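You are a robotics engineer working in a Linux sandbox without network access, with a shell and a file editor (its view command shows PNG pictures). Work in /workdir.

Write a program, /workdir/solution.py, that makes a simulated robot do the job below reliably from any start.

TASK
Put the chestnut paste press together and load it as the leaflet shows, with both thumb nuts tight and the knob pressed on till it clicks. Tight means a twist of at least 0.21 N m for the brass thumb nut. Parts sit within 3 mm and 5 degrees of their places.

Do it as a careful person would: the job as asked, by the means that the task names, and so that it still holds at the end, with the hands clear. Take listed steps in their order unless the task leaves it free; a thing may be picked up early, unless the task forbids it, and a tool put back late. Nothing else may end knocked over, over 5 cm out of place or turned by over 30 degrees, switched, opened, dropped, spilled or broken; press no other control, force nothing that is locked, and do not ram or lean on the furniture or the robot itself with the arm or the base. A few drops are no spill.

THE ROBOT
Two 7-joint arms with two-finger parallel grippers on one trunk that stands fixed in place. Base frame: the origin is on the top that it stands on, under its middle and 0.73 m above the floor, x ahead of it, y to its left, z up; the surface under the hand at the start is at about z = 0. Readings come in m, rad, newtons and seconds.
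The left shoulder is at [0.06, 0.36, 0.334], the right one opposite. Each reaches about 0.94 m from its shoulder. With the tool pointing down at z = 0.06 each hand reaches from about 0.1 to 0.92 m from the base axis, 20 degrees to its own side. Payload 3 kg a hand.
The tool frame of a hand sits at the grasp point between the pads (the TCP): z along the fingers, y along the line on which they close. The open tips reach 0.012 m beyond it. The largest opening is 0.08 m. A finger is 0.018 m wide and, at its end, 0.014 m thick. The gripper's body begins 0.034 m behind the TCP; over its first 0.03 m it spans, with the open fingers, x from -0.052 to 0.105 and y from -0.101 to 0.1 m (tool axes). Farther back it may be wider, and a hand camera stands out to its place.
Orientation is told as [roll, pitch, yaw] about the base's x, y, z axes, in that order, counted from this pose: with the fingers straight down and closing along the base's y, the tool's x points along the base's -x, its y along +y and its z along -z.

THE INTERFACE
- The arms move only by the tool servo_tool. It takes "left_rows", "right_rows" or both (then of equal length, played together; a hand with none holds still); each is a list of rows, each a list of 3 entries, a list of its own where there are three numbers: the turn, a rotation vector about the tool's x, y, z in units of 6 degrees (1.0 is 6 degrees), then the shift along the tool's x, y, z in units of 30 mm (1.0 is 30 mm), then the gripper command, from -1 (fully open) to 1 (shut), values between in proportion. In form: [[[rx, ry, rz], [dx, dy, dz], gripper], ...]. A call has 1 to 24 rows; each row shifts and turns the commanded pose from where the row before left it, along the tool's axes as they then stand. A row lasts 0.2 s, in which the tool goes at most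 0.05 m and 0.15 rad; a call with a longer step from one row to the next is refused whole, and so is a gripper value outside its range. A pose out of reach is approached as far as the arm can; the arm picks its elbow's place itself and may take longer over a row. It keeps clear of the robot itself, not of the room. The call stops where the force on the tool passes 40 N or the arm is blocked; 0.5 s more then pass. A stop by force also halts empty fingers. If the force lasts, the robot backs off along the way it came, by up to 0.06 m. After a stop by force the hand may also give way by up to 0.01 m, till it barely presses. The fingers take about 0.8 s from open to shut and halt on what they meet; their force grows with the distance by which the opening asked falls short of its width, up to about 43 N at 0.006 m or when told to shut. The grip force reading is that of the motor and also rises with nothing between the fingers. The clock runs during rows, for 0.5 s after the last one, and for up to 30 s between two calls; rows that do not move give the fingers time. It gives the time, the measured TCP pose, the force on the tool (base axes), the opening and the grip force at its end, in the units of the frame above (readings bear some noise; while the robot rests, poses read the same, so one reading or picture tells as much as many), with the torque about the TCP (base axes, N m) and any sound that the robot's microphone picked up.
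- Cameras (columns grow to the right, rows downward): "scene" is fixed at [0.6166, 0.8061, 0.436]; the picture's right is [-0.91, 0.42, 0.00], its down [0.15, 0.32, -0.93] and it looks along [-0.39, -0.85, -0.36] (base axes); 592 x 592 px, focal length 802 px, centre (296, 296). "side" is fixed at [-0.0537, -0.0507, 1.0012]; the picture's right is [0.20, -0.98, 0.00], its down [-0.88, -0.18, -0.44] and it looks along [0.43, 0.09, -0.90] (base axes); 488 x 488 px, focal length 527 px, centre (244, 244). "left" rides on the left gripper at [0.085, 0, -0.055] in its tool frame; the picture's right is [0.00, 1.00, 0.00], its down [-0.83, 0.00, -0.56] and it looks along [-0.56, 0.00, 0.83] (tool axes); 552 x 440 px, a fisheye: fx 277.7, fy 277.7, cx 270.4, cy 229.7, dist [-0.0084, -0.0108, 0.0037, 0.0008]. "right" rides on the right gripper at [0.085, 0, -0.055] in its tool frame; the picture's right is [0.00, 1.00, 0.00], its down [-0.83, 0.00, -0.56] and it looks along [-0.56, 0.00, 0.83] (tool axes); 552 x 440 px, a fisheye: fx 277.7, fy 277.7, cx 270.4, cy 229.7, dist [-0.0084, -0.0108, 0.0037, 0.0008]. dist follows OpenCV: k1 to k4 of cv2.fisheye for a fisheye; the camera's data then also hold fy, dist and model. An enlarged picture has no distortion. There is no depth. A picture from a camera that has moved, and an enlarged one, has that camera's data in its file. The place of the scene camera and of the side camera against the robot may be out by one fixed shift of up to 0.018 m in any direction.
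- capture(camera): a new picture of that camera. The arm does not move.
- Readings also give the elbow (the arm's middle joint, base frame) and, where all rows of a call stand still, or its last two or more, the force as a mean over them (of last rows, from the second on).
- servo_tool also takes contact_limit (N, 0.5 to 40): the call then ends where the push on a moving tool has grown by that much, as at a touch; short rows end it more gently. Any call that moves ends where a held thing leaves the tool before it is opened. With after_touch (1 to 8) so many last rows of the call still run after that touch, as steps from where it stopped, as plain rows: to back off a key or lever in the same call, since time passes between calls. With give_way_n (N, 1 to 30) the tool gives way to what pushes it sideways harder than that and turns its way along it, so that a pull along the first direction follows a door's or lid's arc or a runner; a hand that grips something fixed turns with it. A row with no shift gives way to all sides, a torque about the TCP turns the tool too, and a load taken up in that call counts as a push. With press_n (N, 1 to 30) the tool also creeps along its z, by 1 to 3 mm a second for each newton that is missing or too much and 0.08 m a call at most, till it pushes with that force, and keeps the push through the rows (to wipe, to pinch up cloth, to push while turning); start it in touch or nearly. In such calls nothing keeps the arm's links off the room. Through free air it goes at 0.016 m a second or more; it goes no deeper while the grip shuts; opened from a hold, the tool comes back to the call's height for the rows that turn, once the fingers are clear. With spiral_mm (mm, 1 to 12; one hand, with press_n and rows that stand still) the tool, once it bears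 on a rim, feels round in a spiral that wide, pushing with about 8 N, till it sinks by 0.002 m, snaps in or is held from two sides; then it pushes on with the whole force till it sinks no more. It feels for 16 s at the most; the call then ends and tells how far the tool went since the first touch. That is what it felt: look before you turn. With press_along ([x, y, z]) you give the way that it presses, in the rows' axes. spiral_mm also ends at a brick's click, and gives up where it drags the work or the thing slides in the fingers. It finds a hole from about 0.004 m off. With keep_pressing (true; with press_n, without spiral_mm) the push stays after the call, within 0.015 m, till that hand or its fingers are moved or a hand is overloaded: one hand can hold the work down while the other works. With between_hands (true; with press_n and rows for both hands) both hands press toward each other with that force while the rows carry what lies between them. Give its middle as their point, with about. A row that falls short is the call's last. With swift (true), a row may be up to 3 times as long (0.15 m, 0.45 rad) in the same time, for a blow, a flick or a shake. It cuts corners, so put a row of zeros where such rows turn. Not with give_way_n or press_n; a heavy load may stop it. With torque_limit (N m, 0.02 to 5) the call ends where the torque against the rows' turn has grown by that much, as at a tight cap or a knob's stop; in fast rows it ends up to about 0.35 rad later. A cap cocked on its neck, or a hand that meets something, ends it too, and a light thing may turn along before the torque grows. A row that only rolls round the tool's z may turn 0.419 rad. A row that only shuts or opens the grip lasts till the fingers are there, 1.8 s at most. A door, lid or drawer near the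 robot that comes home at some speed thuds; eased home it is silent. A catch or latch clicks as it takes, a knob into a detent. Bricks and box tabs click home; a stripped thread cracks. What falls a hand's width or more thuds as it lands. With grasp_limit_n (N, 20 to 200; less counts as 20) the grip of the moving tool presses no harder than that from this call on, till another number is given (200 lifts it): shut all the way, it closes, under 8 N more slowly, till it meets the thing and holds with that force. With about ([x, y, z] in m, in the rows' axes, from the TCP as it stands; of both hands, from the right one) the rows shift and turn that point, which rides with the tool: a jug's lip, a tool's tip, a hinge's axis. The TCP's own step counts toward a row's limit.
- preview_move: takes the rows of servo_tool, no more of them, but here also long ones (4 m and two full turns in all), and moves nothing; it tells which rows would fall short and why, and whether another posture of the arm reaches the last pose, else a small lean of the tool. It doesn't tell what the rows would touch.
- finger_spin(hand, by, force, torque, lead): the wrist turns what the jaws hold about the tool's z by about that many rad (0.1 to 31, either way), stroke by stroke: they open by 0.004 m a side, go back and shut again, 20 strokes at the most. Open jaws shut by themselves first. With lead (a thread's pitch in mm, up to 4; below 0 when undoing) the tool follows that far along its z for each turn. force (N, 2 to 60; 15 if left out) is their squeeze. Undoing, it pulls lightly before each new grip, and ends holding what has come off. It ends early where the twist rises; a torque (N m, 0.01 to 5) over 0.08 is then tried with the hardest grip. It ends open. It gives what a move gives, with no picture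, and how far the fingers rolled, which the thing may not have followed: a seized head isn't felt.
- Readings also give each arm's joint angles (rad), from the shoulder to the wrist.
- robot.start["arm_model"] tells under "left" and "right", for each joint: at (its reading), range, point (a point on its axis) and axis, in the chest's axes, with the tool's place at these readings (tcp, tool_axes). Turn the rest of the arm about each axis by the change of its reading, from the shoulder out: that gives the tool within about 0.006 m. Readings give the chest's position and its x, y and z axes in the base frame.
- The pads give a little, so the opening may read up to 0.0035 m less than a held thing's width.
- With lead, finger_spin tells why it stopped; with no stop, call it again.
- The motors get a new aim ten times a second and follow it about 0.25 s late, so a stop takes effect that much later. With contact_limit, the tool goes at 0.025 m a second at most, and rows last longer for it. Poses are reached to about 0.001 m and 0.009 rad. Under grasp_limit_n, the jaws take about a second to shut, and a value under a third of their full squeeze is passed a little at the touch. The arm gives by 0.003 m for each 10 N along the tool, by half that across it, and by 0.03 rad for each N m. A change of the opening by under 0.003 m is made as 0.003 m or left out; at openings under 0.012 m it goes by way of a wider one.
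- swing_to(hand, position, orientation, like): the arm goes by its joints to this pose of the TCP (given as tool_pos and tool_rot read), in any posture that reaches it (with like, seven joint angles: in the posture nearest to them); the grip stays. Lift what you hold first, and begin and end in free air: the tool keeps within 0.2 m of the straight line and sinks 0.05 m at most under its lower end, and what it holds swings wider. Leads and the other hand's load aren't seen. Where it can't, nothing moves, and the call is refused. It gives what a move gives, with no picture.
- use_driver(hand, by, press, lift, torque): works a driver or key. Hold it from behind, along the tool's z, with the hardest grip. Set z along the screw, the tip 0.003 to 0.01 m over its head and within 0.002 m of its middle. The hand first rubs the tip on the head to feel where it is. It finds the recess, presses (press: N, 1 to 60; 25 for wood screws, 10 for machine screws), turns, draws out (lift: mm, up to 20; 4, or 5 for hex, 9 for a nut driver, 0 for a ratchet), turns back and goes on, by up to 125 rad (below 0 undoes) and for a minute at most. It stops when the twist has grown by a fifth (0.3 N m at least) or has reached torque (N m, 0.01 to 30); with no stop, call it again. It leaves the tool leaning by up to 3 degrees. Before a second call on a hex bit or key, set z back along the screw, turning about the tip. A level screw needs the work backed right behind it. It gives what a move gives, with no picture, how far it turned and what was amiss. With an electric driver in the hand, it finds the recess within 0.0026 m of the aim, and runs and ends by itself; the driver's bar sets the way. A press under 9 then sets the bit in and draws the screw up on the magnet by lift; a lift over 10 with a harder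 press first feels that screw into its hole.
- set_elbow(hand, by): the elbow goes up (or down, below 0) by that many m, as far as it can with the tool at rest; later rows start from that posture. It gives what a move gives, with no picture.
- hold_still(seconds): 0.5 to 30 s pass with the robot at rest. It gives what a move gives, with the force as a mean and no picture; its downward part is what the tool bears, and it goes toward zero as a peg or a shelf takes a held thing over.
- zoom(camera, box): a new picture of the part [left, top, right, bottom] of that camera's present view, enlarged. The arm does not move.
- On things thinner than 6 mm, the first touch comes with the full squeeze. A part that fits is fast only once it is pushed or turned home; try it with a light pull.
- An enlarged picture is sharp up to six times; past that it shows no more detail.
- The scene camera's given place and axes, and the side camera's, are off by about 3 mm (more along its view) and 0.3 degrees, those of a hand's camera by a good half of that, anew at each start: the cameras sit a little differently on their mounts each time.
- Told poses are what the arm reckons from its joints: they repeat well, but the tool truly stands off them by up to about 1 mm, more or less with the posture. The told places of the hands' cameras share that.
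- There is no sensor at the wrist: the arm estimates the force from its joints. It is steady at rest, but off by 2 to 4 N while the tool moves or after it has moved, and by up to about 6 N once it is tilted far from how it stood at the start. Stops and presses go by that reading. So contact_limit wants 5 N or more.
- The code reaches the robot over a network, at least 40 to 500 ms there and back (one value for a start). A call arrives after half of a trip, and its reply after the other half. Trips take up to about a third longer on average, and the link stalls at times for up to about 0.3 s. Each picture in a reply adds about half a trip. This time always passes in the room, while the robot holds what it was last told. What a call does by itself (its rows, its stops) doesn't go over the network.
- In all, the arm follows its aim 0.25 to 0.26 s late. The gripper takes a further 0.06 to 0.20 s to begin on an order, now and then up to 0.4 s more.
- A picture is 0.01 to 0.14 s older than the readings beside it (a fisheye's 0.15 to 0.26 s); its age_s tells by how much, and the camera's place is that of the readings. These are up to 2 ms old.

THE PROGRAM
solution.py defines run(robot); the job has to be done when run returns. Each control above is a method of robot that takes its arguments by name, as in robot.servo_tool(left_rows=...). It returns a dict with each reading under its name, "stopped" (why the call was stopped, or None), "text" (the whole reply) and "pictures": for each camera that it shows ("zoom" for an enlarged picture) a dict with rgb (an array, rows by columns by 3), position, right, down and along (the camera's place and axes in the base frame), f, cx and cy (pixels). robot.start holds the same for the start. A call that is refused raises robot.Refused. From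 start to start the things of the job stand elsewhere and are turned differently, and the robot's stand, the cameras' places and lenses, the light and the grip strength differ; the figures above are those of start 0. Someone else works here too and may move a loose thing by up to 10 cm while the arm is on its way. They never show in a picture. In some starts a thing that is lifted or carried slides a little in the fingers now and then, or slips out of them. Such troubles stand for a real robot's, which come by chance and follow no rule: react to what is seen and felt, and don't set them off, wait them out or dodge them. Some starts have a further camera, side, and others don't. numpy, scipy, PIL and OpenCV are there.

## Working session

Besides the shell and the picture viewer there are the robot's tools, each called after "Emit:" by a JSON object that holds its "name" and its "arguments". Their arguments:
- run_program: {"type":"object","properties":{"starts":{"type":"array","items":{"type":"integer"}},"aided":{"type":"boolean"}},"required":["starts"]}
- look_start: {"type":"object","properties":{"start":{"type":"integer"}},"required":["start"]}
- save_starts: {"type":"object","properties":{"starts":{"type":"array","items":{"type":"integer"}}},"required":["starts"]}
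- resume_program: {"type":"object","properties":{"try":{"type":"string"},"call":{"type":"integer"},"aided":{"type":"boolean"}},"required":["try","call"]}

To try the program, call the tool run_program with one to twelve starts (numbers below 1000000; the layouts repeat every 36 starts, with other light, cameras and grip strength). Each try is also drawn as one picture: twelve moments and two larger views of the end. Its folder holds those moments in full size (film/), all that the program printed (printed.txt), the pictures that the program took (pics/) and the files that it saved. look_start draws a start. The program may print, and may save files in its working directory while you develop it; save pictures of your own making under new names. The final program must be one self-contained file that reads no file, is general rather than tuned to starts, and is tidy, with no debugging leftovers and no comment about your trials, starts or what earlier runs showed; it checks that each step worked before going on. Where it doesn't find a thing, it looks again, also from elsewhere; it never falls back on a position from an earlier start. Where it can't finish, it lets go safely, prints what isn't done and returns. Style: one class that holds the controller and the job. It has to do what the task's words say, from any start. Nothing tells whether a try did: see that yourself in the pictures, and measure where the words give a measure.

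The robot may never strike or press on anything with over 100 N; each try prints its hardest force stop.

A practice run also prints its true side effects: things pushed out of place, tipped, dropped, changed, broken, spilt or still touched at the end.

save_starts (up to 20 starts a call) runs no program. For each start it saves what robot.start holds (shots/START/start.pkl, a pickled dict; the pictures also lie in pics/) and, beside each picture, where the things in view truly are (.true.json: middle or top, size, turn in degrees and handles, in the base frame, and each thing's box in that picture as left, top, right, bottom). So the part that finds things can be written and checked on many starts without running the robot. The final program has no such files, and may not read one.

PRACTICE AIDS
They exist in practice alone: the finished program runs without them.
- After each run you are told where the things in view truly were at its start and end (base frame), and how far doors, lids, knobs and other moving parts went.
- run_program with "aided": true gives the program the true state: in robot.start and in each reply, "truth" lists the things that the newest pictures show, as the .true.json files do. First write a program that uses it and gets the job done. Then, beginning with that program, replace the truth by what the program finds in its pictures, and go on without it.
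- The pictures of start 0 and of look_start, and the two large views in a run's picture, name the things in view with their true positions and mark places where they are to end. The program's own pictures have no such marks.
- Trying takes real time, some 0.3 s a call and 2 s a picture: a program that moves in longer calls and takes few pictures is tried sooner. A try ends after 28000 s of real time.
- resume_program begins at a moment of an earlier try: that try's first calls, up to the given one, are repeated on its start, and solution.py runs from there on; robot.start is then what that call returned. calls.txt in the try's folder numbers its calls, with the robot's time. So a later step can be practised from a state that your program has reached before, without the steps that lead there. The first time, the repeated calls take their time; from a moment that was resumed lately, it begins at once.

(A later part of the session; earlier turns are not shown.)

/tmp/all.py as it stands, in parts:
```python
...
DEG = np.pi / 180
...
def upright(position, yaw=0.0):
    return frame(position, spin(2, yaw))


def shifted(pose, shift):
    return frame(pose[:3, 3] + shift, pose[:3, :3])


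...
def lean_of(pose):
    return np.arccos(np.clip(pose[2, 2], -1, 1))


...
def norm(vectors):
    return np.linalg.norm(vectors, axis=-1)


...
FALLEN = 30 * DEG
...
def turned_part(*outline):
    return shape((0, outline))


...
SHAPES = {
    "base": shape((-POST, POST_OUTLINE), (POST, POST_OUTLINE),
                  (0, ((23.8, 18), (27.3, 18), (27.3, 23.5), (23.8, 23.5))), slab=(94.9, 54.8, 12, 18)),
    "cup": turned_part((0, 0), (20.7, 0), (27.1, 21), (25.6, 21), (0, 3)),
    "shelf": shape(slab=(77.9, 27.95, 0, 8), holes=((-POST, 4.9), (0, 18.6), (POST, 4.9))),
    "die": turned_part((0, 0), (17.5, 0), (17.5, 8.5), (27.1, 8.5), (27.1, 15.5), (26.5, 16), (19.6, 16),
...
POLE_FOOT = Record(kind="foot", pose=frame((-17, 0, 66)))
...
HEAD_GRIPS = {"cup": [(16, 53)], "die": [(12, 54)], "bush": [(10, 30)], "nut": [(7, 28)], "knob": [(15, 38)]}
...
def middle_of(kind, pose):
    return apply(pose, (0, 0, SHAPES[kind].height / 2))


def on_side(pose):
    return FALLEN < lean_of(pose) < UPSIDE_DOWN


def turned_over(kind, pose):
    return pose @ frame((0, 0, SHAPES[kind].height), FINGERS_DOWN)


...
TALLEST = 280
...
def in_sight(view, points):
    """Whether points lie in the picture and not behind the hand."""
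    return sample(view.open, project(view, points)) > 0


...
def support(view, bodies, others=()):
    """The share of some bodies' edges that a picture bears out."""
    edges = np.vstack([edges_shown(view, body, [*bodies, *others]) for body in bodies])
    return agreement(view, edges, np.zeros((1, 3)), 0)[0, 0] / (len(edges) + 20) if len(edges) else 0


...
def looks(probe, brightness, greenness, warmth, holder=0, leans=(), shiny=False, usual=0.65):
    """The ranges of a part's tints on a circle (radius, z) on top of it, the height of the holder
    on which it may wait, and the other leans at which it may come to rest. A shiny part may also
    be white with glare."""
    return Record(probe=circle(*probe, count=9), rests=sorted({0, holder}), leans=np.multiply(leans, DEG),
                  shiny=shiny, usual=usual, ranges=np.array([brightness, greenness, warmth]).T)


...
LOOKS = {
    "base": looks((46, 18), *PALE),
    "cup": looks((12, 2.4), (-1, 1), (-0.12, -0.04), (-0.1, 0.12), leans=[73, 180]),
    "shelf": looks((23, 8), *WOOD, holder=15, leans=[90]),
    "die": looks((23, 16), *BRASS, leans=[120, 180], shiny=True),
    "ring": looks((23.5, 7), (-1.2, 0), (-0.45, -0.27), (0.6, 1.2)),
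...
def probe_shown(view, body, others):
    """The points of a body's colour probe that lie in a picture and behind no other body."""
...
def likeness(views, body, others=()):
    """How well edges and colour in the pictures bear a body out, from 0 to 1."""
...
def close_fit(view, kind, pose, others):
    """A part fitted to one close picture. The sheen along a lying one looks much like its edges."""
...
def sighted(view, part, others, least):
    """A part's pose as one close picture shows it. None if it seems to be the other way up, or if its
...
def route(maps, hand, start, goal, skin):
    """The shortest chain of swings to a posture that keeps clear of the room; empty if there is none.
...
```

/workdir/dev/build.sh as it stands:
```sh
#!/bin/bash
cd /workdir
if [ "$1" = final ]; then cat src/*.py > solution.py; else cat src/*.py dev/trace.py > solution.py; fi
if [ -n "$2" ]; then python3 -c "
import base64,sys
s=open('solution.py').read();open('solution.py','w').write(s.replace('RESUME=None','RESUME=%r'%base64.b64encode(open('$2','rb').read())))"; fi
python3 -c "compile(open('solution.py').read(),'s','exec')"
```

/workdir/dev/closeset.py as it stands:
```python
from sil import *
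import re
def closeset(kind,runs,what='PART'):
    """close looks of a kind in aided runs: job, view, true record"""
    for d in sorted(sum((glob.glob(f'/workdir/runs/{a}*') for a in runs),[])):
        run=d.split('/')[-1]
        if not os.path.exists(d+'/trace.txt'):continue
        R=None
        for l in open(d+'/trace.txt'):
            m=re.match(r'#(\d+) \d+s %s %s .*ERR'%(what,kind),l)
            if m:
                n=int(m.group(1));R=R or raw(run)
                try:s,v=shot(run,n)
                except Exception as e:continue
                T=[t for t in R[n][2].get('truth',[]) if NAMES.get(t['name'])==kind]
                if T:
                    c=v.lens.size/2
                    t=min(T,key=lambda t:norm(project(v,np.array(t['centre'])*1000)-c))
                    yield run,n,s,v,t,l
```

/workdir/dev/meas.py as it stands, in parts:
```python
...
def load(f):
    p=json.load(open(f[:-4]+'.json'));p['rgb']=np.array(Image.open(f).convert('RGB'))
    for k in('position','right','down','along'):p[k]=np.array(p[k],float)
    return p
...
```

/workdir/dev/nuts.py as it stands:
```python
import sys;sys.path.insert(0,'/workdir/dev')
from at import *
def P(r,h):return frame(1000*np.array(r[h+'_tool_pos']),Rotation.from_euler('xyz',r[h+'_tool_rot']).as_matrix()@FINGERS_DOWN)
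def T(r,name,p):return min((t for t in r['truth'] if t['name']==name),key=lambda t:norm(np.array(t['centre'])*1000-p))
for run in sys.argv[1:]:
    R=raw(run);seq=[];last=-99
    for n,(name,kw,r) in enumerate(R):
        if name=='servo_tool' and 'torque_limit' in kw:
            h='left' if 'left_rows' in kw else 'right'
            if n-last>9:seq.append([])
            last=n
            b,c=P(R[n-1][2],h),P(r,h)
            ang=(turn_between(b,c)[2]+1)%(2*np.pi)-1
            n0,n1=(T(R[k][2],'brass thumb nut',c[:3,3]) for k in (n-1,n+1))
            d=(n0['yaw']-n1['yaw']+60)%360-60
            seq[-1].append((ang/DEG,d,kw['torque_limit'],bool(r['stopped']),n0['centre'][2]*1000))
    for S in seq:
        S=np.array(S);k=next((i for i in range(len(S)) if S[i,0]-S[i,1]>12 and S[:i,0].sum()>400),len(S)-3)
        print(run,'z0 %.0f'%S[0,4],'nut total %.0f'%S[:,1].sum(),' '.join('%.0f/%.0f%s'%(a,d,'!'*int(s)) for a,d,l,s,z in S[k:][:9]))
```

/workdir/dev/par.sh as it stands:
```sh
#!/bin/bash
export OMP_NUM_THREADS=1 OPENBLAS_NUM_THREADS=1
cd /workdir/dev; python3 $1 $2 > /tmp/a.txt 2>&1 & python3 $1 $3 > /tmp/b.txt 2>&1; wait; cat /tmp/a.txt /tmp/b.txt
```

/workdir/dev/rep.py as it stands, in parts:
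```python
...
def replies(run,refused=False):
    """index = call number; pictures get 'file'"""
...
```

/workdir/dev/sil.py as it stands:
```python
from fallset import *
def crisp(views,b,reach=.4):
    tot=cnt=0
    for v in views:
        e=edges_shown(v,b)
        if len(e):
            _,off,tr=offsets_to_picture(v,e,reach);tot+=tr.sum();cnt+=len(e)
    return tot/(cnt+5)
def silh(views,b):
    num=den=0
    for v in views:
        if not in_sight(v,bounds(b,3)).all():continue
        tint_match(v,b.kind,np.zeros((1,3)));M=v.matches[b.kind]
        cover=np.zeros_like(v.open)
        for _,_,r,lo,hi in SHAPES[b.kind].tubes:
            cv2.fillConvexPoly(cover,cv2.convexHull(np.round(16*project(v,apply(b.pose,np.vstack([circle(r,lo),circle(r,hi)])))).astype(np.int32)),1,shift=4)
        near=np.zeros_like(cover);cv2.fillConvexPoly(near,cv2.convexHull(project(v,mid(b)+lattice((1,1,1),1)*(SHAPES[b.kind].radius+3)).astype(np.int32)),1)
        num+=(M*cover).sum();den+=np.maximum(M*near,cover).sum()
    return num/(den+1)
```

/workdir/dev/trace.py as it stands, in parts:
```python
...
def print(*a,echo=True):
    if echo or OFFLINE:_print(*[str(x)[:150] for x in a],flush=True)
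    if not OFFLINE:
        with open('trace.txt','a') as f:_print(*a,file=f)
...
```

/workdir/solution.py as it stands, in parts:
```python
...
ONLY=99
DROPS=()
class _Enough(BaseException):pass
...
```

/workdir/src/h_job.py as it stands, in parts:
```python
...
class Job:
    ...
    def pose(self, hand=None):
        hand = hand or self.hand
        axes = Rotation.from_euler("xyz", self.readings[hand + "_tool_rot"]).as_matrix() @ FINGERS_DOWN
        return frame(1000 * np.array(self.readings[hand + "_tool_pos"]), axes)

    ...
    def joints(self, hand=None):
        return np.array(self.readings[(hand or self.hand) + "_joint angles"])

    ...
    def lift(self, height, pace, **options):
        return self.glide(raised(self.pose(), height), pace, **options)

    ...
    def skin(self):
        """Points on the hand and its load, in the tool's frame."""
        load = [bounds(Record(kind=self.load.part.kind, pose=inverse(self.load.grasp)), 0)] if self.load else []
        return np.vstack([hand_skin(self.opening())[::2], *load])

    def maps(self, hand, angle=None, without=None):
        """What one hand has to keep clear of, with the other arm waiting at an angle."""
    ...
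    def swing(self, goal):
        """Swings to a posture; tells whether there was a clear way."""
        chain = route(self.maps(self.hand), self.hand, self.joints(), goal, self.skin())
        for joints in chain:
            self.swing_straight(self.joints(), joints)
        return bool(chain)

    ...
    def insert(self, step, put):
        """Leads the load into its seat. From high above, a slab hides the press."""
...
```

```bash
cd /workdir && dev/e <<'EOF'
sub('C','turned_part((0, 0), (20.7, 0), (27.1, 21), (25.6, 21), (0, 3)),','turned_part((0, 0), (21.3, 0), (26.9, 20.1), (25.8, 21), (19.7, 3.4), (0, 3.4)),')
sub('F','"cup": looks((12, 2.4),','"cup": looks((8, 12),')
sub('F','''def sighted(view, part, others, least):
    """A part's pose as one close picture shows it. None if it seems to be the other way up, or if its
    likeness is under least and its edges alone leave some doubt."""
    if len(probe_shown(view, part, others)) < 5:
        return part.pose
    seen = close_fit(view, part.kind, part.pose, others)
    if part.kind in HEAD_GRIPS and lean_of(part.pose) < FALLEN:
        over = close_fit(view, part.kind, turned_over(part.kind, part.pose), others)
        if support(view, [over], others) > (0.85 if part.kind == "nut" else 1.1) * support(view, [seen], others):
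            return None
''','''def sighted(view, part, others, least, fallen):
    """A part's pose as one close picture shows it. None if it has fallen and seems to be the other way
    up, or if its likeness is under least and its edges alone leave some doubt."""
    if len(probe_shown(view, part, others)) < 5:
        return part.pose
    seen = close_fit(view, part.kind, part.pose, others)
    if fallen and part.kind in HEAD_GRIPS and not on_side(part.pose):
        over = close_fit(view, part.kind, turned_over(part.kind, part.pose), others)
        odds = 0.85 if part.kind == "nut" and lean_of(part.pose) < FALLEN else 1.15
        if support(view, [over], others) > odds * support(view, [seen], others):
            return None
''')
sub('H','''        looks, found = LOOKS[kind], []
        doubts = [doubt.view for doubt in self.doubts if doubt.kind == kind]

        def trust(part):
            return 0.6 if any(sighted(view, part, (), 0.5) is None for view in doubts[-3:]) else 1
''','''        looks, fallen, found = LOOKS[kind], kind in self.fallen, []
        doubts = [doubt.view for doubt in self.doubts if doubt.kind == kind]

        def trust(part):
            belied = any(sighted(view, part, (), 0.5, fallen) is None for view in doubts[-3:])
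            return 0.6 ** belied * (1 if fallen or lean_of(part.pose) < FALLEN else 0.6)
''')
sub('H','''        if kind in self.fallen:
            perches''','''        if fallen:
            perches''')
sub('H','self.backdrop if kind in self.fallen else ()','self.backdrop if fallen else ()')
sub('H','if best and (doubts or kind in self.fallen):','if best and (doubts or fallen):')
sub('H','0.5 * 0.85 ** len(self.doubts))','0.5 * 0.85 ** len(self.doubts), part.kind in self.fallen)')
sub('H','''        """Swings to a posture; tells whether there was a clear way."""
        chain = route(self.maps(self.hand), self.hand, self.joints(), goal, self.skin())
''','''        """Swings to a posture, if need be from higher up; tells whether there was a clear way."""
        chain = route(self.maps(self.hand), self.hand, self.joints(), goal, self.skin())
        if not chain and self.pose()[2, 3] < TALLEST + 140:
            self.lift(100, 30)
            return self.swing(goal)
''')
EOF
cat > dev/closestat.py <<'EOF'
import sys;sys.path.insert(0,'/workdir/dev')
from closeset import *
for kind in sys.argv[1:]:
    out=[];tags=[]
    for run,n,s,v,t,l in closeset(kind,['052','054','055']):
        if t['tilt']>3:continue
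        c=np.array(t['centre'])*1000
        p=upright((c[0],c[1],c[2]-SHAPES[kind].height/2),t['yaw']*DEG)
        if not in_sight(v,middle_of(kind,p)):continue
        others=[o for o in [*s.loose,*s.press,POLE_FOOT] if not(o.kind==kind and norm(o.pose[:2,3]-c[:2])<25)]
        if len(probe_shown(v,Record(kind=kind,pose=p),others))<5:continue
        b=close_fit(v,kind,shifted(p,(2,-2,0)),others)
        f=support(v,[close_fit(v,kind,turned_over(kind,p),others)],others)/support(v,[b],others) if kind in HEAD_GRIPS else 0
        out.append([support(v,[b],others),likeness([v],b,others),f,(b.pose-p)[2,3],norm((b.pose-p)[:2,3])]);tags.append(f'{run}#{n}')
    out=np.array(out);print(kind,len(out),'sup like flip z xy: mean',out.mean(0),'min',out.min(0),'max',out.max(0),[tags[i]+' %.2f'%out[i,1] for i in out[:,1].argsort()[:3]],flush=True)
EOF
dev/par.sh closestat.py "shelf die ring barrel paste piston" "sleeve bar bush nut knob"
```

```text
shelf 27 sup like flip z xy: mean [ 0.81  0.8   0.   -0.71  1.08] min [ 0.69  0.63  0.   -2.36  0.09] max [0.89 0.89 0.   0.85 2.74] ['054_start55#176 0.63', '052_start50#132 0.65', '054_start72#84 0.71']
die 28 sup like flip z xy: mean [ 0.77  0.71  0.55 -1.24  0.94] min [ 0.58  0.58  0.39 -1.9   0.05] max [ 0.91  0.91  0.75 -0.58  1.69] ['052_start50#170 0.58', '055_start42#146 0.58', '052_start50#167 0.59']
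ring 24 sup like flip z xy: mean [ 0.83  0.83  0.   -0.71  1.06] min [ 0.69  0.69  0.   -1.57  0.27] max [0.92 0.92 0.   0.15 3.09] ['055_start38#166 0.69', '052_start50#201 0.72', '052_start53#362 0.74']
barrel 32 sup like flip z xy: mean [ 0.6   0.61  0.   -2.21  1.41] min [ 0.37  0.37  0.   -3.19  0.18] max [ 0.79  0.81  0.   -1.29  2.59] ['052_start53#396 0.37', '052_start50#280 0.41', '052_start50#231 0.41']
paste 22 sup like flip z xy: mean [ 0.66  0.7   0.   -0.49  0.96] min [ 0.48  0.51  0.   -1.27  0.17] max [0.81 0.86 0.   0.8  2.53] ['052_start50#366 0.51', '052_start50#310 0.53', '055_start42#314 0.59']
piston 28 sup like flip z xy: mean [ 0.72  0.73  0.   -1.79  1.17] min [ 0.59  0.6   0.   -2.55  0.08] max [ 0.82  0.82  0.   -0.88  2.89] ['052_start50#404 0.60', '052_start48#405 0.60', '052_start53#656 0.64']
sleeve 48 sup like flip z xy: mean [ 0.75  0.78  0.   -0.44  1.11] min [ 0.55  0.57  0.   -1.17  0.13] max [0.85 0.89 0.   0.2  2.62] ['052_start50#834 0.57', '055_start38#463 0.63', '052_start50#870 0.64']
bar 18 sup like flip z xy: mean [ 0.79  0.78  0.   -0.61  1.02] min [ 0.72  0.71  0.   -1.47  0.15] max [0.84 0.84 0.   0.21 1.88] ['055_start52#480 0.71', '055_start42#482 0.72', '054_start49#652 0.75']
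bush 17 sup like flip z xy: mean [ 0.81  0.85  0.4  -0.47  0.98] min [ 0.72  0.75  0.17 -1.11  0.12] max [0.9  0.94 0.58 0.05 1.82] ['055_start42#523 0.75', '052_start48#802 0.77', '055_start52#564 0.78']
nut 36 sup like flip z xy: mean [0.68 0.69 0.52 0.28 1.01] min [ 0.55  0.57  0.3  -0.28  0.24] max [0.76 0.79 0.69 0.86 2.12] ['055_start38#761 0.57', '055_start38#578 0.59', '052_start48#1142 0.60']
knob 20 sup like flip z xy: mean [ 0.59  0.62  0.53 -1.2   1.19] min [ 0.46  0.49  0.28 -1.73  0.39] max [ 0.75  0.8   0.89 -0.33  2.21] ['055_start38#942 0.49', '054_start49#208 0.50', '052_start49#271 0.51']
```

```bash
cd /workdir && cat > dev/endcheck.py <<'EOF'
import sys;sys.path.insert(0,'/workdir/dev')
import pickle,glob
for d in sorted(sum((glob.glob(f'/workdir/runs/{a}*') for a in sys.argv[1:]),[])):
    f=open(d+'/replies.pkl','rb');last={}
    while True:
        try:n,k,r=pickle.load(f)
        except EOFError:break
        if isinstance(r,dict):
            for t in r.get('truth') or []:
                if t['centre'][2]>.026 and 'tilt' in t: last[t['name'],round(t['centre'][0]*20),round(t['centre'][1]*20)] =t
            if r.get('truth'):fin=r['truth']
    print(d.split('/')[-1],[(t['name'].split()[-1],t['tilt']) for t in fin if t.get('tilt',0)>1 and 'leaflet' not in t['name']],'nuts',[(t['tilt']) for k,t in last.items() if 'nut' in k[0] and .165<t['centre'][2]<.172], [ {k:v for k,v in t.items() if k not in ('centre','size','yaw','tilt','box','foot_top_z','name','top','boxes')} for t in fin if 'paste roll' in t['name']])
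EOF
python3 dev/endcheck.py 055; python3 dev/nuts.py 055_start52 055_start38 055_start42 | tail -20; grep -n -B12 -A3 "fell short" runs/055_start52/trace.txt | cut -c1-250
```

```text
055_start38 [('ring', 180)] nuts [0, 0] [{}]
055_start42 [] nuts [0, 0] [{}]
055_start52 [('shelf', 180)] nuts [0, 0] [{}]
055_start55 [] nuts [] [{}]
055_start52 z0 176 nut total 2172 34/13! 40/1 6/0! 40/0 6/0! 40/0
055_start52 z0 176 nut total 2172 40/13 2/0! 40/0 21/0! 40/0 114/1 2/0! 40/0 2/0!
055_start38 z0 176 nut total 2179 40/18 1/0! 40/1
055_start38 z0 176 nut total 2182 40/7 1/0! 40/0 1/1! 39/0 2/0! 40/0
055_start42 z0 176 nut total 2186 39/16 4/0! 39/1 8/0! 39/1
055_start42 z0 176 nut total 2175 40/6 4/0! 39/3 20/0! 40/1 5/-5! 40/2
515-#507 786s SEAT bar sup 0.78 off [ 0.3  0.1 -1.3] ERR bar [-0.3  1.  -1.2] lean 0.2/0 dyaw -0.4
516-#508 789s   . l rise<inspect [291.1 106.5 277.9]  w=42.4 F [ 0.8 -1.7 -0.4]   
517-#508 789s rss 467 ===== bush
518-#508 789s PLAN bush cost 5.4 left tilt 0 pick 1.4 put 3.9  cpu 1
519-#509 792s   . r swing_straight<swing [-326.3 -591.6  746.4]  w=26.0 F [-0.9 -0.4 -0.5]   
520-#510 793s   . l grip [291.4 106.7 277.9]  w=42.4 F [ 1.6 -2.1 -0.5]   
521-#511 796s   . l swing_straight<swing [ 198.4 -279.   290.2]  w=42.4 F [-1.6 -1.9 -0.1]   
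522-#512 796s   . l hover [ 198.5 -278.9  290.2]  w=42.4 F [-1.5 -1.9 -0.1]   
523-#513 796s   . hover ok l [ 198.6 -278.9   22.5] 1.4 [ 1.4  0.4 -0.   1.7  0.   1.1 -1.1] [ 1.3  0.8  0.   1.8 -0.   0.6 -1.1]
524-#514 796s PART bush moved [-1.5 -2.2  0. ] like 0.82 ERR bush [-0.6  0.9 -0. ] lean 0.1/0
525-#515 799s   . l go_down<take [ 197.4 -280.7   79.5]  w=42.4 F [ 0.1 -1.7 -1.6]   
526-#516 800s   . l go_down<take [ 197.2 -280.7   78.5]  w=42.4 F [ 0.9 -2.1 -1.8]   
527:bush: the arm fell short of its aim
528-#517 801s   . l grip<free_hand [ 197.3 -280.7   78.5]  w=50.4 F [ 0.8 -2.  -1.7]   
529-#518 804s   . l rise<free_hand [ 197.4 -282.   277. ]  w=50.4 F [-1.7  0.6 -1.1]   
530-#519 806s   . l swing_straight<swing [472.2  26.  345.4]  w=50.4 F [1.2 1.  0.4]   
```

```bash
cd /workdir && dev/build.sh && sed -i "s/^DROPS=()/DROPS=('cup','nut','bar','bush')/" solution.py
```

```text
(no output)
```

Emit:
{"name": "run_program", "arguments": {"starts": [55,73,75,76], "aided": true}}

```text
start 55: the program ran to its end; ended at 2606 s after 1462 calls; force stops 0; side effects: cp bar was dropped, not set down; cp shelf was dropped, not set down; picture: runs/056_start55/film.png
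truly, at the start (base frame, m): press base middle [0.277, 0.014, 0.089], turned -91.0 degrees; catch cup middle [0.103, 0.037, 0.01], turned 74.0 degrees; barrel shelf middle [0.244, 0.232, 0.019], turned -5.0 degrees; perforated die middle [0.159, -0.252, 0.015], turned 8.0 degrees; red seal ring middle [0.419, -0.041, 0.004], turned -49.0 degrees; clear barrel middle [0.282, -0.276, 0.025], turned 100.0 degrees; chestnut paste roll middle [0.353, -0.33, 0.018], turned -60.0 degrees; piston middle [0.55, -0.212, 0.043], turned -137.0 degrees; long sleeve middle [0.414, 0.182, 0.053], turned -77.0 degrees; long sleeve middle [0.427, 0.127, 0.053], turned -77.0 degrees; top bar middle [0.251, 0.317, 0.02], turned -5.0 degrees; guide bush middle [0.446, -0.379, 0.009], turned 120.0 degrees; brass thumb nut middle [0.253, -0.336, 0.007], turned 11.0 degrees; brass thumb nut middle [0.299, -0.414, 0.007], turned -85.0 degrees; round knob middle [0.407, -0.24, 0.013], turned 131.0 degrees; press leaflet middle [0.59, 0.069, 0.133], turned -88.0 degrees
truly, at the end (base frame, m): press base middle [0.277, 0.017, 0.089], turned -91.0 degrees; catch cup middle [0.277, 0.018, 0.028], turned -132.0 degrees; barrel shelf middle [0.278, 0.018, 0.066], turned 89.0 degrees; perforated die middle [0.278, 0.017, 0.077], turned 56.0 degrees; red seal ring middle [0.277, 0.018, 0.081], turned -161.0 degrees; clear barrel middle [0.277, 0.017, 0.11], turned -51.0 degrees; chestnut paste roll middle [0.278, 0.016, 0.109], turned -21.0 degrees; piston middle [0.277, 0.017, 0.169], turned 140.0 degrees; long sleeve middle [0.279, 0.079, 0.111], turned -69.0 degrees; long sleeve middle [0.276, -0.045, 0.111], turned -82.0 degrees; top bar middle [0.277, 0.017, 0.157], turned -91.0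 degrees; guide bush middle [0.277, 0.017, 0.161], turned 105.0 degrees; brass thumb nut middle [0.276, -0.045, 0.169], turned 35.0 degrees; brass thumb nut middle [0.279, 0.079, 0.169], turned 22.0 degrees; round knob middle [0.277, 0.017, 0.215], turned 119.0 degrees
truly, parts that move: window sash turns from 0 (shut) to 80 (open) degrees: 0 at the start, 0 to 0 on the way, 0 at the end
cup: it has slipped out of the fingers
shelf: it has slipped out of the fingers
shelf: it does not sit right in the fingers
shelf: it has slipped out of the fingers
die: the arm fell short of its aim
die: the die is not where it was
bar: it has slipped out of the fingers
bush: it has slipped out of the fingers
nut: it has slipped out of the fingers
nut: it has slipped out of the fingers

start 73: the program ran to its end; ended at 2613 s after 1365 calls; force stops 0; side effects: cp seal on the floor; picture: runs/056_start73/film.png
truly, at the start (base frame, m): press base middle [0.165, 0.045, 0.089], turned 1.0 degrees; catch cup middle [0.262, -0.338, 0.01], turned -131.0 degrees; barrel shelf middle [0.253, 0.195, 0.019], turned 33.0 degrees; perforated die middle [0.059, -0.124, 0.015], turned -2.0 degrees; red seal ring middle [0.582, -0.226, 0.004], turned 171.0 degrees; clear barrel middle [0.403, 0.058, 0.025], turned -77.0 degrees; chestnut paste roll middle [0.178, -0.186, 0.018], turned 105.0 degrees; piston middle [0.532, -0.144, 0.043], turned 49.0 degrees; long sleeve middle [0.408, 0.365, 0.053], turned -109.0 degrees; long sleeve middle [0.39, 0.312, 0.053], turned -109.0 degrees; top bar middle [0.207, 0.268, 0.02], turned 33.0 degrees; guide bush middle [0.272, -0.113, 0.009], turned 11.0 degrees; brass thumb nut middle [0.369, -0.249, 0.007], turned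 13.0 degrees; brass thumb nut middle [0.356, -0.172, 0.007], turned -77.0 degrees; round knob middle [0.325, 0.065, 0.013], turned 173.0 degrees; press leaflet middle [0.576, 0.14, 0.133], turned -90.0 degrees
truly, at the end (base frame, m): press base middle [0.165, 0.045, 0.089], turned 1.0 degrees; catch cup middle [0.166, 0.046, 0.028], turned -168.0 degrees; barrel shelf middle [0.166, 0.046, 0.066], turned 1.0 degrees; perforated die middle [0.166, 0.046, 0.077], turned 88.0 degrees; red seal ring middle [-0.844, 0.476, -0.703], turned 175.0 degrees; clear barrel middle [0.403, 0.058, 0.025], turned -77.0 degrees; chestnut paste roll middle [0.176, -0.185, 0.018], turned 109.0 degrees; piston middle [0.532, -0.144, 0.043], turned 49.0 degrees; long sleeve middle [0.408, 0.365, 0.053], turned -109.0 degrees; long sleeve middle [0.39, 0.312, 0.053], turned -109.0 degrees; top bar middle [0.207, 0.268, 0.02], turned 33.0 degrees; guide bush middle [0.272, -0.113, 0.009], turned 11.0 degrees; brass thumb nut middle [0.369, -0.249, 0.007], turned 13.0 degrees; brass thumb nut middle [0.356, -0.172, 0.007], turned -77.0 degrees; round knob middle [0.325, 0.065, 0.013], turned 173.0 degrees
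truly, parts that move: window sash turns from 0 (shut) to 80 (open) degrees: 0 at the start, 0 to 0 on the way, 0 at the end
cup: it has slipped out of the fingers
cup: it has slipped out of the fingers
cup: it has shifted in the fingers
cup: it has slipped out of the fingers
cup: it has shifted in the fingers
ring: it has slipped out of the fingers
ring: it is not to be seen
ring: it is not to be seen
ring: it is not to be seen
ring: it is not to be seen
ring: it is not to be seen
ring: it is not to be seen
ring: it is not to be seen
ring: it is not to be seen
ring: it is not to be seen
ring: it is not to be seen
ring: it is not to be seen
Not done: ring, barrel, paste, piston, sleeve, sleeve, bar, bush, nut, nut, knob

start 75: the program ran to its end; ended at 2007 s after 1153 calls; force stops 0; side effects: none; picture: runs/056_start75/film.png
truly, at the start (base frame, m): press base middle [0.307, 0.286, 0.089], turned -90.0 degrees; catch cup middle [0.44, 0.239, 0.01], turned 69.0 degrees; barrel shelf middle [0.234, 0.473, 0.019], turned 24.0 degrees; perforated die middle [0.211, -0.037, 0.015], turned 131.0 degrees; red seal ring middle [0.168, 0.179, 0.004], turned 25.0 degrees; clear barrel middle [0.164, 0.068, 0.025], turned -136.0 degrees; chestnut paste roll middle [0.173, 0.258, 0.018], turned 111.0 degrees; piston middle [0.513, -0.081, 0.043], turned -125.0 degrees; long sleeve middle [0.364, 0.498, 0.053], turned -76.0 degrees; long sleeve middle [0.377, 0.444, 0.053], turned -76.0 degrees; top bar middle [0.199, 0.552, 0.02], turned 24.0 degrees; guide bush middle [0.175, -0.141, 0.009], turned -163.0 degrees; brass thumb nut middle [0.41, 0.027, 0.007], turned -92.0 degrees; brass thumb nut middle [0.351, 0.122, 0.007], turned 90.0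 degrees; round knob middle [0.246, 0.108, 0.013], turned 63.0 degrees; paste board middle [0.406, 0.115, 0.002], turned -90.0 degrees
truly, at the end (base frame, m): press base middle [0.307, 0.285, 0.089], turned -90.0 degrees; catch cup middle [0.307, 0.286, 0.028], turned 159.0 degrees; barrel shelf middle [0.307, 0.285, 0.066], turned -90.0 degrees; perforated die middle [0.307, 0.285, 0.077], turned -179.0 degrees; red seal ring middle [0.307, 0.285, 0.081], turned -85.0 degrees; clear barrel middle [0.306, 0.285, 0.11], turned -156.0 degrees; chestnut paste roll middle [0.307, 0.287, 0.109], turned 141.0 degrees; piston middle [0.306, 0.286, 0.169], turned -94.0 degrees; long sleeve middle [0.307, 0.224, 0.111], turned 174.0 degrees; long sleeve middle [0.306, 0.347, 0.111], turned -68.0 degrees; top bar middle [0.307, 0.286, 0.157], turned -89.0 degrees; guide bush middle [0.306, 0.286, 0.161], turned -115.0 degrees; brass thumb nut middle [0.307, 0.223, 0.169], turned -69.0 degrees; brass thumb nut middle [0.307, 0.347, 0.169], turned 42.0 degrees; round knob middle [0.306, 0.286, 0.215], turned 86.0 degrees
cup: it has slipped out of the fingers
bar: it has slipped out of the fingers
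bush: it has slipped out of the fingers
nut: it has slipped out of the fingers
nut: it has slipped out of the fingers

start 76: the program ran to its end; ended at 2470 s after 1276 calls; force stops 0; side effects: none; picture: runs/056_start76/film.png
truly, at the start (base frame, m): press base middle [0.35, -0.002, 0.089], turned 124.0 degrees; catch cup middle [0.167, -0.013, 0.01], turned -8.0 degrees; barrel shelf middle [0.236, 0.189, 0.019], turned 8.0 degrees; perforated die middle [0.3, -0.443, 0.015], turned -78.0 degrees; red seal ring middle [0.326, -0.275, 0.004], turned -160.0 degrees; clear barrel middle [0.266, -0.176, 0.025], turned 16.0 degrees; chestnut paste roll middle [0.251, -0.336, 0.018], turned 110.0 degrees; piston middle [0.186, -0.27, 0.043], turned 106.0 degrees; long sleeve middle [0.382, 0.236, 0.053], turned -113.0 degrees; long sleeve middle [0.36, 0.185, 0.053], turned -113.0 degrees; top bar middle [0.224, 0.274, 0.02], turned 8.0 degrees; guide bush middle [0.523, -0.443, 0.009], turned -168.0 degrees; brass thumb nut middle [0.539, -0.273, 0.007], turned -114.0 degrees; brass thumb nut middle [0.02, -0.228, 0.007], turned 10.0 degrees; round knob middle [0.433, -0.258, 0.013], turned 42.0 degrees; spiked wheel middle [0.331, -0.54, 0.008], turned -57.0 degrees
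truly, at the end (base frame, m): press base middle [0.349, -0.003, 0.089], turned 124.0 degrees; catch cup middle [0.35, -0.002, 0.028], turned 116.0 degrees; barrel shelf middle [0.349, -0.002, 0.066], turned -56.0 degrees; perforated die middle [0.348, -0.002, 0.077], turned 33.0 degrees; red seal ring middle [0.349, -0.002, 0.081], turned 154.0 degrees; clear barrel middle [0.348, -0.002, 0.11], turned 88.0 degrees; chestnut paste roll middle [0.349, -0.004, 0.109], turned -140.0 degrees; piston middle [0.349, -0.003, 0.169], turned 31.0 degrees; long sleeve middle [0.315, 0.05, 0.111], turned -164.0 degrees; long sleeve middle [0.384, -0.054, 0.111], turned -2.0 degrees; top bar middle [0.349, -0.003, 0.157], turned 124.0 degrees; guide bush middle [0.349, -0.003, 0.161], turned 86.0 degrees; brass thumb nut middle [0.384, -0.054, 0.169], turned -53.0 degrees; brass thumb nut middle [0.315, 0.049, 0.169], turned -26.0 degrees; round knob middle [0.349, -0.003, 0.215], turned 96.0 degrees
truly, parts that move: window sash turns from 0 (shut) to 80 (open) degrees: 0 at the start, 0 to 0 on the way, 0 at the end
cup: it has slipped out of the fingers
bar: it has slipped out of the fingers
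bush: it has slipped out of the fingers
nut: it has slipped out of the fingers
nut: it has slipped out of the fingers
```

```bash
cd /workdir && python3 dev/story.py 056 && python3 dev/endcheck.py 056; python3 dev/nuts.py 056_start55 056_start75 056_start76 | cut -c1-60
```

```text
== 056_start55
   cup | 22.0 r30 R | !#49 h 101 v 0 | !slip | #110 S (90,42):0.67 | 23.1 r30 R | 4.4 r0
   shelf | 11.2 r0 | !slip | #211 S (133,218,L4):0.77 | 14.5 r4 | !it does not sit right in the fingers | #306 S (511,-333):0.81 | 11.8 r2 | !slip | #379 S (195,32,L17):0.54 | 16.1 r17
   die | 15.6 l12 | !the arm fell short of its aim | #457 S (160,-252):0.76 | 16.8 l12 | hover | 26.0 r48 R | 4.0 l0 | !gone | #564 S (508,409):0.81 | 3.1 l0
   bar | 2.9 r0 | !#808 h 184 v 0 | !slip | #842 S (282,313):0.74 | 3.4 r0
   bush | 3.4 r0 | !#899 h 148 v 0 | !slip | #958 S (449,-367):0.91 | 3.3 r0
   nut | 15.5 l12 R | 3.5 l0 | !#1014 h 150 v 0 | !slip | #1048 S (299,-413):0.80 (253,-336):0.75 | 15.6 l12 R | 3.5 l0 | 14.9 l12 R | !#1188 h 68 v 0 | !slip | #1222 S (187,-375):0.76 | 26.7 r54 R | hover | 51.7 r54 R | hover | inf | #1287 S (187,-375):0.73 | 43.0 r48 R | 2.7 r0
== 056_start73
   cup | 6.2 l0 | !#55 h 269 v 20 | !slip | #87 S (312,-378,L178):0.64 | 20.9 l30 R | !slip | #142 S (308,-366,L178):0.61 | 20.8 l30 R | !it has shifted in the fingers | #235 S (310,-369,L179):0.61 | 22.2 r27 R | !slip | #311 S (191,-69,L177):0.60 | 22.9 l13 R | !it has shifted in the fingers | #400 S (192,-72,L177):0.59 | 23.6 r13 R | !REFUSED swing_to it found no way there; nothing moved | #485 S (279,-227):0.64 | 6.2 l0
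   die | 7.9 l0 | !REFUSED swing_to it found no way there; nothing moved
   ring | 7.2 r0 | !slip | #677 S  | !it is not to be seen | #742 S  | !it is not to be seen | #807 S  | !it is not to be seen | #875 S  | !it is not to be seen | #944 S  | !it is not to be seen | #1009 S  | !it is not to be seen | #1077 S  | !it is not to be seen | #1147 S  | !it is not to be seen | #1215 S  | !it is not to be seen | #1280 S  | !it is not to be seen | #1349 S  | !it is not to be seen | !Not done: ring, barrel, paste, piston, sleeve, sleeve, bar, bush, nut,
== 056_start75
   cup | 15.8 r12 R | !#51 h 135 v 0 | !slip | #83 S (467,246):0.72 | 21.7 r24 R | 4.1 r0
   bar | 9.5 l12 | !slip | #564 S (198,551):0.71 | 9.9 l12
   bush | 7.4 l12 | !#615 h 94 v 0 | !slip | #648 S (175,-141):0.91 | 8.1 l12
   nut | 4.7 r0 | 3.4 r0 | !#707 h 101 v 0 | !slip | #739 S (351,121):0.82 (410,27):0.78 | 4.1 r0 | 2.8 r0 | 4.2 r0 | !#931 h 116 v 0 | !slip | #963 S (350,122):0.83 | 4.2 r0
== 056_start76
   cup | 4.9 r0 | !#49 h 101 v 0 | !slip | #80 S (165,-1):0.67 | 4.7 l0
   bar | 2.8 r0 | !#486 h 92 v 0 | !slip | #520 S (223,271):0.74 | 5.4 r12
   bush | 2.9 r0 | !#577 h 269 v 8 | !slip | #635 S (494,-406,L61):0.86 | 3.1 r12 R | #687 S (271,-298):0.92 | 5.3 l0
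   nut | 3.8 r0 | 22.7 l30 R | !#744 h 105 v 0 | !slip | #803 S (536,-272):0.84 (20,-227):0.71 | 2.7 r0 | 23.9 l30 R | 24.6 l30 R | !#981 h 149 v 0 | !slip | #1043 S (20,-227):0.72 | 21.9 l24 R | !REFUSED swing_to it found no way there; nothing moved | 2.5 l0
056_start55 [('shelf', 180)] nuts [0, 0] [{}]
056_start73 [('ring', 90)] nuts [] [{}]
056_start75 [] nuts [0, 0] [{}]
056_start76 [] nuts [0, 0] [{}]
056_start55 z0 176 nut total 2181 39/21 1/1! 40/2 1/0! 39/1 
056_start55 z0 176 nut total 2195 39/19! 1/0! 40/5
056_start75 z0 176 nut total 2178 40/5 20/0! 40/0 2/0! 40/1 
056_start75 z0 176 nut total 2176 40/6 2/0! 40/1 11/0! 40/0 
056_start76 z0 176 nut total 2174 40/11 14/0! 40/1 17/0! 40/
056_start76 z0 176 nut total 2179 40/5 14/0! 40/0 2/0! 40/0 
```

```bash
cd /workdir && grep -n "===== shelf" runs/056_start55/trace.txt; awk '/===== shelf/{f=1} /===== die/{f=0} f' runs/056_start55/trace.txt | grep -v "survey\|swing_straight<swing.*  w=79\|SURVEY" | cut -c1-230 | head -130
```

```text
140:#165 305s rss 619 ===== shelf
175:#211 366s rss 619 ===== shelf
248:#306 552s rss 626 ===== shelf
298:#379 702s rss 628 ===== shelf
#165 305s rss 619 ===== shelf
#165 305s PLAN shelf cost 11.2 right tilt 0 pick 1.0 put 10.2  cpu 0
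#166 308s   . r grip [277.4  15.  276.2]  w=23.9 F [ 0.3 -1.3  0.3]   
#167 310s   . r swing_straight<swing [242.3 210.  281.2]  w=23.9 F [ 1.2 -1.7  0.5]   
#168 311s   . r hover [242.5 209.7 281.2]  w=23.9 F [ 1.3 -1.7  0.4]   
#169 311s   . hover ok r [242.8 209.6  28.5] 1.0 [ 1.3  0.2  0.   1.9 -0.   1.   1.3] [ 1.3  0.7 -0.   2.   0.   0.5  1.3]
#170 311s PART shelf moved [ 0.6 -1.6  0. ] like 0.80 ERR shelf [-1.4 -1.8  0. ] lean 0.3/0 dyaw 0.4
#171 314s   . r go_down<take [243.5 208.1  85. ]  w=23.9 F [ 0.1 -2.   2. ]   
#172 315s   . r go_down<take [243.1 207.6  60.1]  w=23.9 F [-0.2 -0.7  2.5]   
#173 315s PART shelf moved [0.  0.5 0. ] like 0.47 ERR shelf [-1.3 -1.3  0. ] lean 0.1/0 dyaw 0.2
#174 317s   . r take [243.7 208.6  39.8]  w=23.9 F [ 0.7 -0.3  3.5]   
#175 319s   . r take [242.8 208.8  29. ]  w=23.9 F [ 1.2 -0.4  2.7]   
#176 320s   . r grip<take [242.7 208.9  29.1]  w=8.5 F [ 1.2 -0.2  2.6]   
#177 323s   . r rise<fit_in [243.9 207.9 281.6] u=267.6 w=8.5 F [ 0.5 -0.4 -1. ]   
#181 328s   . r swing_straight<swing [271.5 147.  289. ]  w=0.0 F [ 0.2 -0.7  0.5]   
shelf: it has slipped out of the fingers
#182 329s   . r grip<free_hand [271.5 147.  288.9]  w=7.9 F [ 0.2 -0.8  0.5]   
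#211 366s rss 619 ===== shelf
#211 366s PLAN shelf cost 14.5 right tilt 4 pick 3.6 put 10.2  cpu 4
#214 404s   . r grip [  91.8 -808.3  747.6]  w=23.9 F [ 0.8 -0.6 -0.1]   
#215 407s   . r swing_straight<swing [ 581.  -560.2  581.6]  w=23.9 F [-0.1 -1.   1.7]   
#216 410s   . r swing_straight<swing [434.   26.2 361.8]  w=23.9 F [-0.7 -1.   0.6]   
#217 412s   . r swing_straight<swing [116.9 201.7 282.1]  w=23.9 F [ 0.4 -0.6 -0.1]   
#218 413s   . r hover [117.2 201.5 281.8]  w=23.9 F [ 0.3 -0.6 -0.1]   
#219 413s   . hover ok r [117.4 201.4  14.9] 3.6 [ 1.4  0.1  0.1  2.1 -0.1  0.9 -0.9] [ 1.3  0.6  0.2  2.1 -0.4  0.4 -0.6]
#220 413s PART shelf moved [-0.8 -1.2 -0.1] like 0.81 ERR shelf [ 0.   1.5 -0. ] lean 4.9/5 dyaw 0.3
#221 415s   . r go_down<take [116.8 199.9  73.9]  w=23.9 F [-0.5 -0.6  1.6]   
#222 417s   . r go_down<take [115.9 200.8  51.4]  w=23.9 F [1.1 0.3 1.5]   
#223 417s PART shelf moved [ 1.7 -1.2 -2.9] like 0.31 ERR shelf [ 2.1  1.3 -2.9] lean 2.8/5 dyaw -0.1
#224 419s   . r take [119.  199.4  26.9]  w=23.9 F [-0.1 -0.2  1.5]   
#225 421s   . r take [118.1 199.5  12.5]  w=23.9 F [ 0.  -0.4  2. ]   
#226 422s   . r grip<take [118.  199.9  13.3]  w=9.0 F [-0.5 -0.5  3.5]   
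#227 425s   . r rise<fit_in [119.3 199.6 282.7] u=268.4 w=8.8 F [-0.4 -0.5 -0.7]   
#228 427s   . r swing_straight<swing [255.5  13.9 281.7] u=267.3 w=8.8 F [-0.2  1.   0.4]   
#229 428s   . r hover<bring [255.5  13.9 281.4] u=267.0 w=8.8 F [-0.2  1.   0.4]   
#230 428s   . hover ok r [255.3  14.2  75.5] 10.2 [ 1.1 -0.3  0.   2.5  0.   0.9 -0.5] [ 1.1  0.2 -0.   2.6  0.   0.3 -0.5]
#231 428s LOAD shelf change [0. 0. 0.] [0. 0. 0.] sup 0.13 ERR shelf [ 8.1  1.5 -3.8] lean 0.3/49 dyaw -0.5 | prior shelf [-0.5  1.4  6.9] lean 0.4/49 dyaw -0.5
#232 430s   . r go_down<look_over_seat [315.4  13.7 236.3] u=222.1 w=8.8 F [-0.8 -1.2  0.7]   
#233 431s   . r go_down<look_over_seat [315.   14.9 212.3] u=197.9 w=8.8 F [-0.1 -0.1  1.3]   
#234 431s LOAD shelf change [0. 0. 0.] [0. 0. 0.] sup 0.11 ERR shelf [-8.2  1.5 -4.2] lean 0.4/49 dyaw 0.2 | prior shelf [0.3 0.9 6.8] lean 0.2/49 dyaw 0.2
#237 435s PRESS 8 moved [0. 0. 0.] 0.0 sup 0.67 ERR base [ 0.  -0.5  0. ] lean 0.0/0 dyaw 0.4 REL [-8.2  2.   4.2]
shelf: it does not sit right in the fingers
#238 437s   . r rise<free_hand [315.   14.9 282.8] u=268.4 w=8.8 F [-0.7 -1.5 -2.4]   
#239 440s   . r swing_straight<swing [ 530.  -319.3  281.6] u=267.3 w=8.8 F [ 0.5  1.9 -0.9]   
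#240 441s   . r hover<bring [ 530.  -319.5  281.4] u=267.1 w=8.8 F [ 0.6  1.6 -1.1]   
#241 441s   . hover ok r [ 529.5 -319.4   14.4] 0.8 [ 0.1 -0.2  0.   2.4 -0.   0.9  1.1] [ 0.1  0.5 -0.   2.4  0.   0.2  1.1]
#242 444s   . r go_down<set_down [ 529.4 -318.8   78.2] u=63.8 w=8.8 F [ 0.1 -0.5  0.6]   
#243 445s   . r go_down<set_down [ 529.4 -318.8   55.8] u=41.4 w=8.8 F [-0.3  1.   3.9]   
#244 445s LOAD shelf change [0. 0. 0.] [0. 0. 0.] sup 0.08 ERR shelf [ 4.1 -0.  13.8] lean 0.8/29 dyaw -0.5 | prior shelf [ 1.7 -0.1  3.3] lean 0.2/29 dyaw -0.1
#245 448s   . r set_down<free_hand [ 530.  -320.    20.7] u=6.3 w=8.8 F [0.2 0.4 4.4]   
#246 450s   . r set_down<free_hand [ 530.2 -319.5   14.3] u=-0.1 w=8.5 F [0.2 0.3 5.5]   
#247 451s   . r grip<let_go [ 530.  -319.6   14. ]  w=19.4 F [ 0.6 -0.8  1.2]   
#248 453s   . r let_go<set_down [ 530.1 -319.5   27.7]  w=19.4 F [ 1.1 -0.2  0.3]   
#249 456s   . r rise<set_down [ 529.2 -319.1  276.3]  w=19.4 F [ 0.6 -0.1 -0.9]   
#306 552s rss 626 ===== shelf
#306 552s PLAN shelf cost 11.8 right tilt 2 pick 1.7 put 10.2  cpu 0
#307 584s   . r grip [429.4 -30.7 366.7]  w=23.9 F [ 2.2 -0.9  1.2]   
#308 587s   . r swing_straight<swing [ 492.5 -344.1  281.4]  w=23.9 F [0.4 0.5 0.8]   
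#309 588s   . r hover [ 492.6 -344.1  281.5]  w=23.9 F [0.5 0.5 0.9]   
#310 588s   . hover ok r [ 492.3 -344.1   14.4] 1.7 [ 0.  -0.3  0.   2.5 -0.   1.   1.1] [ 0.1  0.4 -0.   2.5 -0.   0.2  1.1]
#311 588s PART shelf moved [ 0.4 -1.9  0. ] like 0.86 ERR shelf [-0.3 -1.9 -0.1] lean 2.3/0 dyaw -0.2
#312 590s   . r go_down<take [ 492.8 -347.    70.2]  w=23.9 F [ 0.2 -0.4  2.3]   
#313 592s   . r go_down<take [ 492.6 -345.5   45.9]  w=23.9 F [ 0.  -1.2  1.9]   
#314 592s PART shelf moved [-0.   0.7  0. ] like 0.65 ERR shelf [ 0.3 -1.6  0. ] lean 2.1/0 dyaw -0.2
#315 594s   . r take [ 492.8 -345.5   26.1]  w=23.9 F [ 0.6 -0.2  2.2]   
#316 595s   . r take [ 492.3 -345.1   14.7]  w=23.9 F [ 0.9 -1.   2.6]   
#317 596s   . r grip<take [ 492.2 -345.1   14.7]  w=8.5 F [ 0.8 -0.8  2.6]   
#318 599s   . r rise<fit_in [ 492.3 -345.   282.3] u=268.4 w=8.5 F [ 0.3 -0.7 -0.8]   
#322 606s   . r swing_straight<swing [328.9  -7.1 281.2]  w=0.0 F [ 0.3 -0.4  0.4]   
shelf: it has slipped out of the fingers
#323 607s   . r grip<free_hand [328.9  -7.1 281.2]  w=7.9 F [ 0.2 -0.4  0.4]   
#379 702s rss 628 ===== shelf
#379 702s PLAN shelf cost 16.1 right tilt 17 pick 6.0 put 10.2  cpu 5
#380 734s   . r grip [429.6 -30.4 366.7]  w=23.2 F [ 0.6 -1.6 -0.3]   
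#381 736s   . r swing_straight<swing [212.6  32.8 281.5]  w=23.2 F [ 0.4 -1.2  0.1]   
#382 737s   . r hover [212.7  32.8 281.4]  w=23.2 F [ 0.5 -1.2 -0.1]   
#383 737s   . hover ok r [212.7  32.6  28.4] 6.0 [ 1.2 -0.4  0.1  2.6 -0.4  0.8 -0.1] [ 1.9  0.5 -0.6  2.6 -0.3  0.1  0.1]
#384 737s PART shelf moved [-0.4 -0.9  0.1] like 0.77 ERR shelf [ 1.   0.2 -0. ] lean 17.8/162 dyaw -0.4
#385 740s   . r go_down<take [212.1  30.9  86.4]  w=23.2 F [-0.5 -1.4  1.9]   
#386 741s   . r go_down<take [212.5  31.8  63.2]  w=23.2 F [-0.2 -1.   1.1]   
#387 741s PART shelf moved [1.  0.1 0.5] like 0.62 ERR shelf [ 0.9 -0.8  0.2] lean 18.9/162 dyaw -0.4
#388 743s   . r take [212.4  32.   44. ]  w=23.2 F [-1.   0.1  1.3]   
#389 745s   . r take [212.6  31.3  30. ]  w=23.2 F [-0.5  0.3  1.4]   
#390 746s   . r grip<take [212.5  31.3  30. ]  w=8.5 F [-0.9  0.2  1.4]   
#391 749s   . r rise<fit_in [212.8  31.1 298.6] u=278.3 w=8.5 F [-0.9 -1.3 -2.8]   
#392 750s   . r swing_straight<swing [300.   13.3 281.1] u=267.0 w=8.5 F [ 0.   0.2 -0.5]   
#393 751s   . r hover<bring [299.5  13.3 282.1] u=268.2 w=8.5 F [-0.2  0.2 -1.3]   
#394 751s   . hover ok r [299.5  13.7  75.5] 10.2 [ 1.  -0.2  0.   2.5  0.   0.9 -0.6] [ 1.   0.2 -0.   2.6  0.   0.3 -0.6]
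#395 751s LOAD shelf change [0.1 1.2 1. ] [ 0.2 -0.5  0.3] sup 0.83 ERR shelf [ 0.9 -0.2 -1.1] lean 0.4/179 dyaw -0.2 | prior shelf [ 0.9 -1.3 -0. ] lean 0.4/179 dyaw -0.6
#396 753s   . r go_down<look_over_seat [240.3  13.9 236.1] u=221.0 w=8.5 F [ 2.6 -0.9  0.2]   
#397 755s   . r go_down<look_over_seat [240.9  14.2 212.9] u=197.9 w=8.5 F [ 0.1 -1.7  1.8]   
#398 755s LOAD shelf change [-0.   0.1  0.2] [ 0.   0.2 -0.2] sup 0.83 ERR shelf [ 0.9  0.4 -1.4] lean 0.5/179 dyaw 0.4 | prior shelf [ 0.9  0.4 -1.2] lean 0.3/179 dyaw 0.6
#398 755s PRESS 8 moved [-0.6 -0.4 -2. ] -0.0 sup 0.71 ERR base [ 0.4 -0.1 -2. ] lean 0.3/0 dyaw 0.3 REL [ 0.5  0.6 -0.6]
#399 758s   . r pass_gate<insert [301.7  11.8 205.7] u=190.5 w=8.5 F [-0.7 -1.4 -0.4]   
#400 760s   . r pass_gate<insert [300.8  12.7 199.1] u=183.9 w=8.5 F [ 0.2 -1.4  1.4]   
#401 760s   . r pass_gate<insert [300.8  12.9 196.2] u=180.9 w=8.5 F [-0.1 -1.2  1.6]   
#402 761s   . r pass_gate<insert [300.7  12.7 195. ] u=179.7 w=8.5 F [-0.2 -1.3  1.2]   
#403 763s   . r lower_to<pass_gate [300.8  13.1 185.9] u=170.6 w=8.5 F [-0.3 -1.9  1. ]   
#404 764s   . r slide_home<insert [300.7  13.1 185.8] u=170.5 w=8.5 F [-0.3 -1.8  1.1]   
#405 769s   . r lower_to<slide_home [301.2  13.1  81.2] u=65.9 w=8.5 F [-0.2 -1.7  0.6]   
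#406 770s   . r lower_to<slide_home [301.2  13.1  76.3] u=61.0 w=8.5 F [-0.3 -1.1  0.6]   
#407 772s   . r grip<let_go [301.3  13.2  76.3]  w=19.4 F [-0.1 -1.2  1.5]   
#408 773s   . r let_go<fit_in [301.4  12.9  89.6]  w=19.4 F [-0.1 -1.  -1.5]   
#409 775s   . r fit_in [300.6  13.4 134.3]  w=19.4 F [ 0.2 -2.2 -0.6]   
#410 775s SEAT shelf sup 0.85 off [ 0.2  1.1 -1.7] ERR shelf [ 0.4  0.3 -1.7] lean 0.2/180 dyaw 0.4
#411 777s   . r rise<inspect [301.   13.  276.9]  w=19.4 F [ 0.1 -0.2 -1.6]   
```

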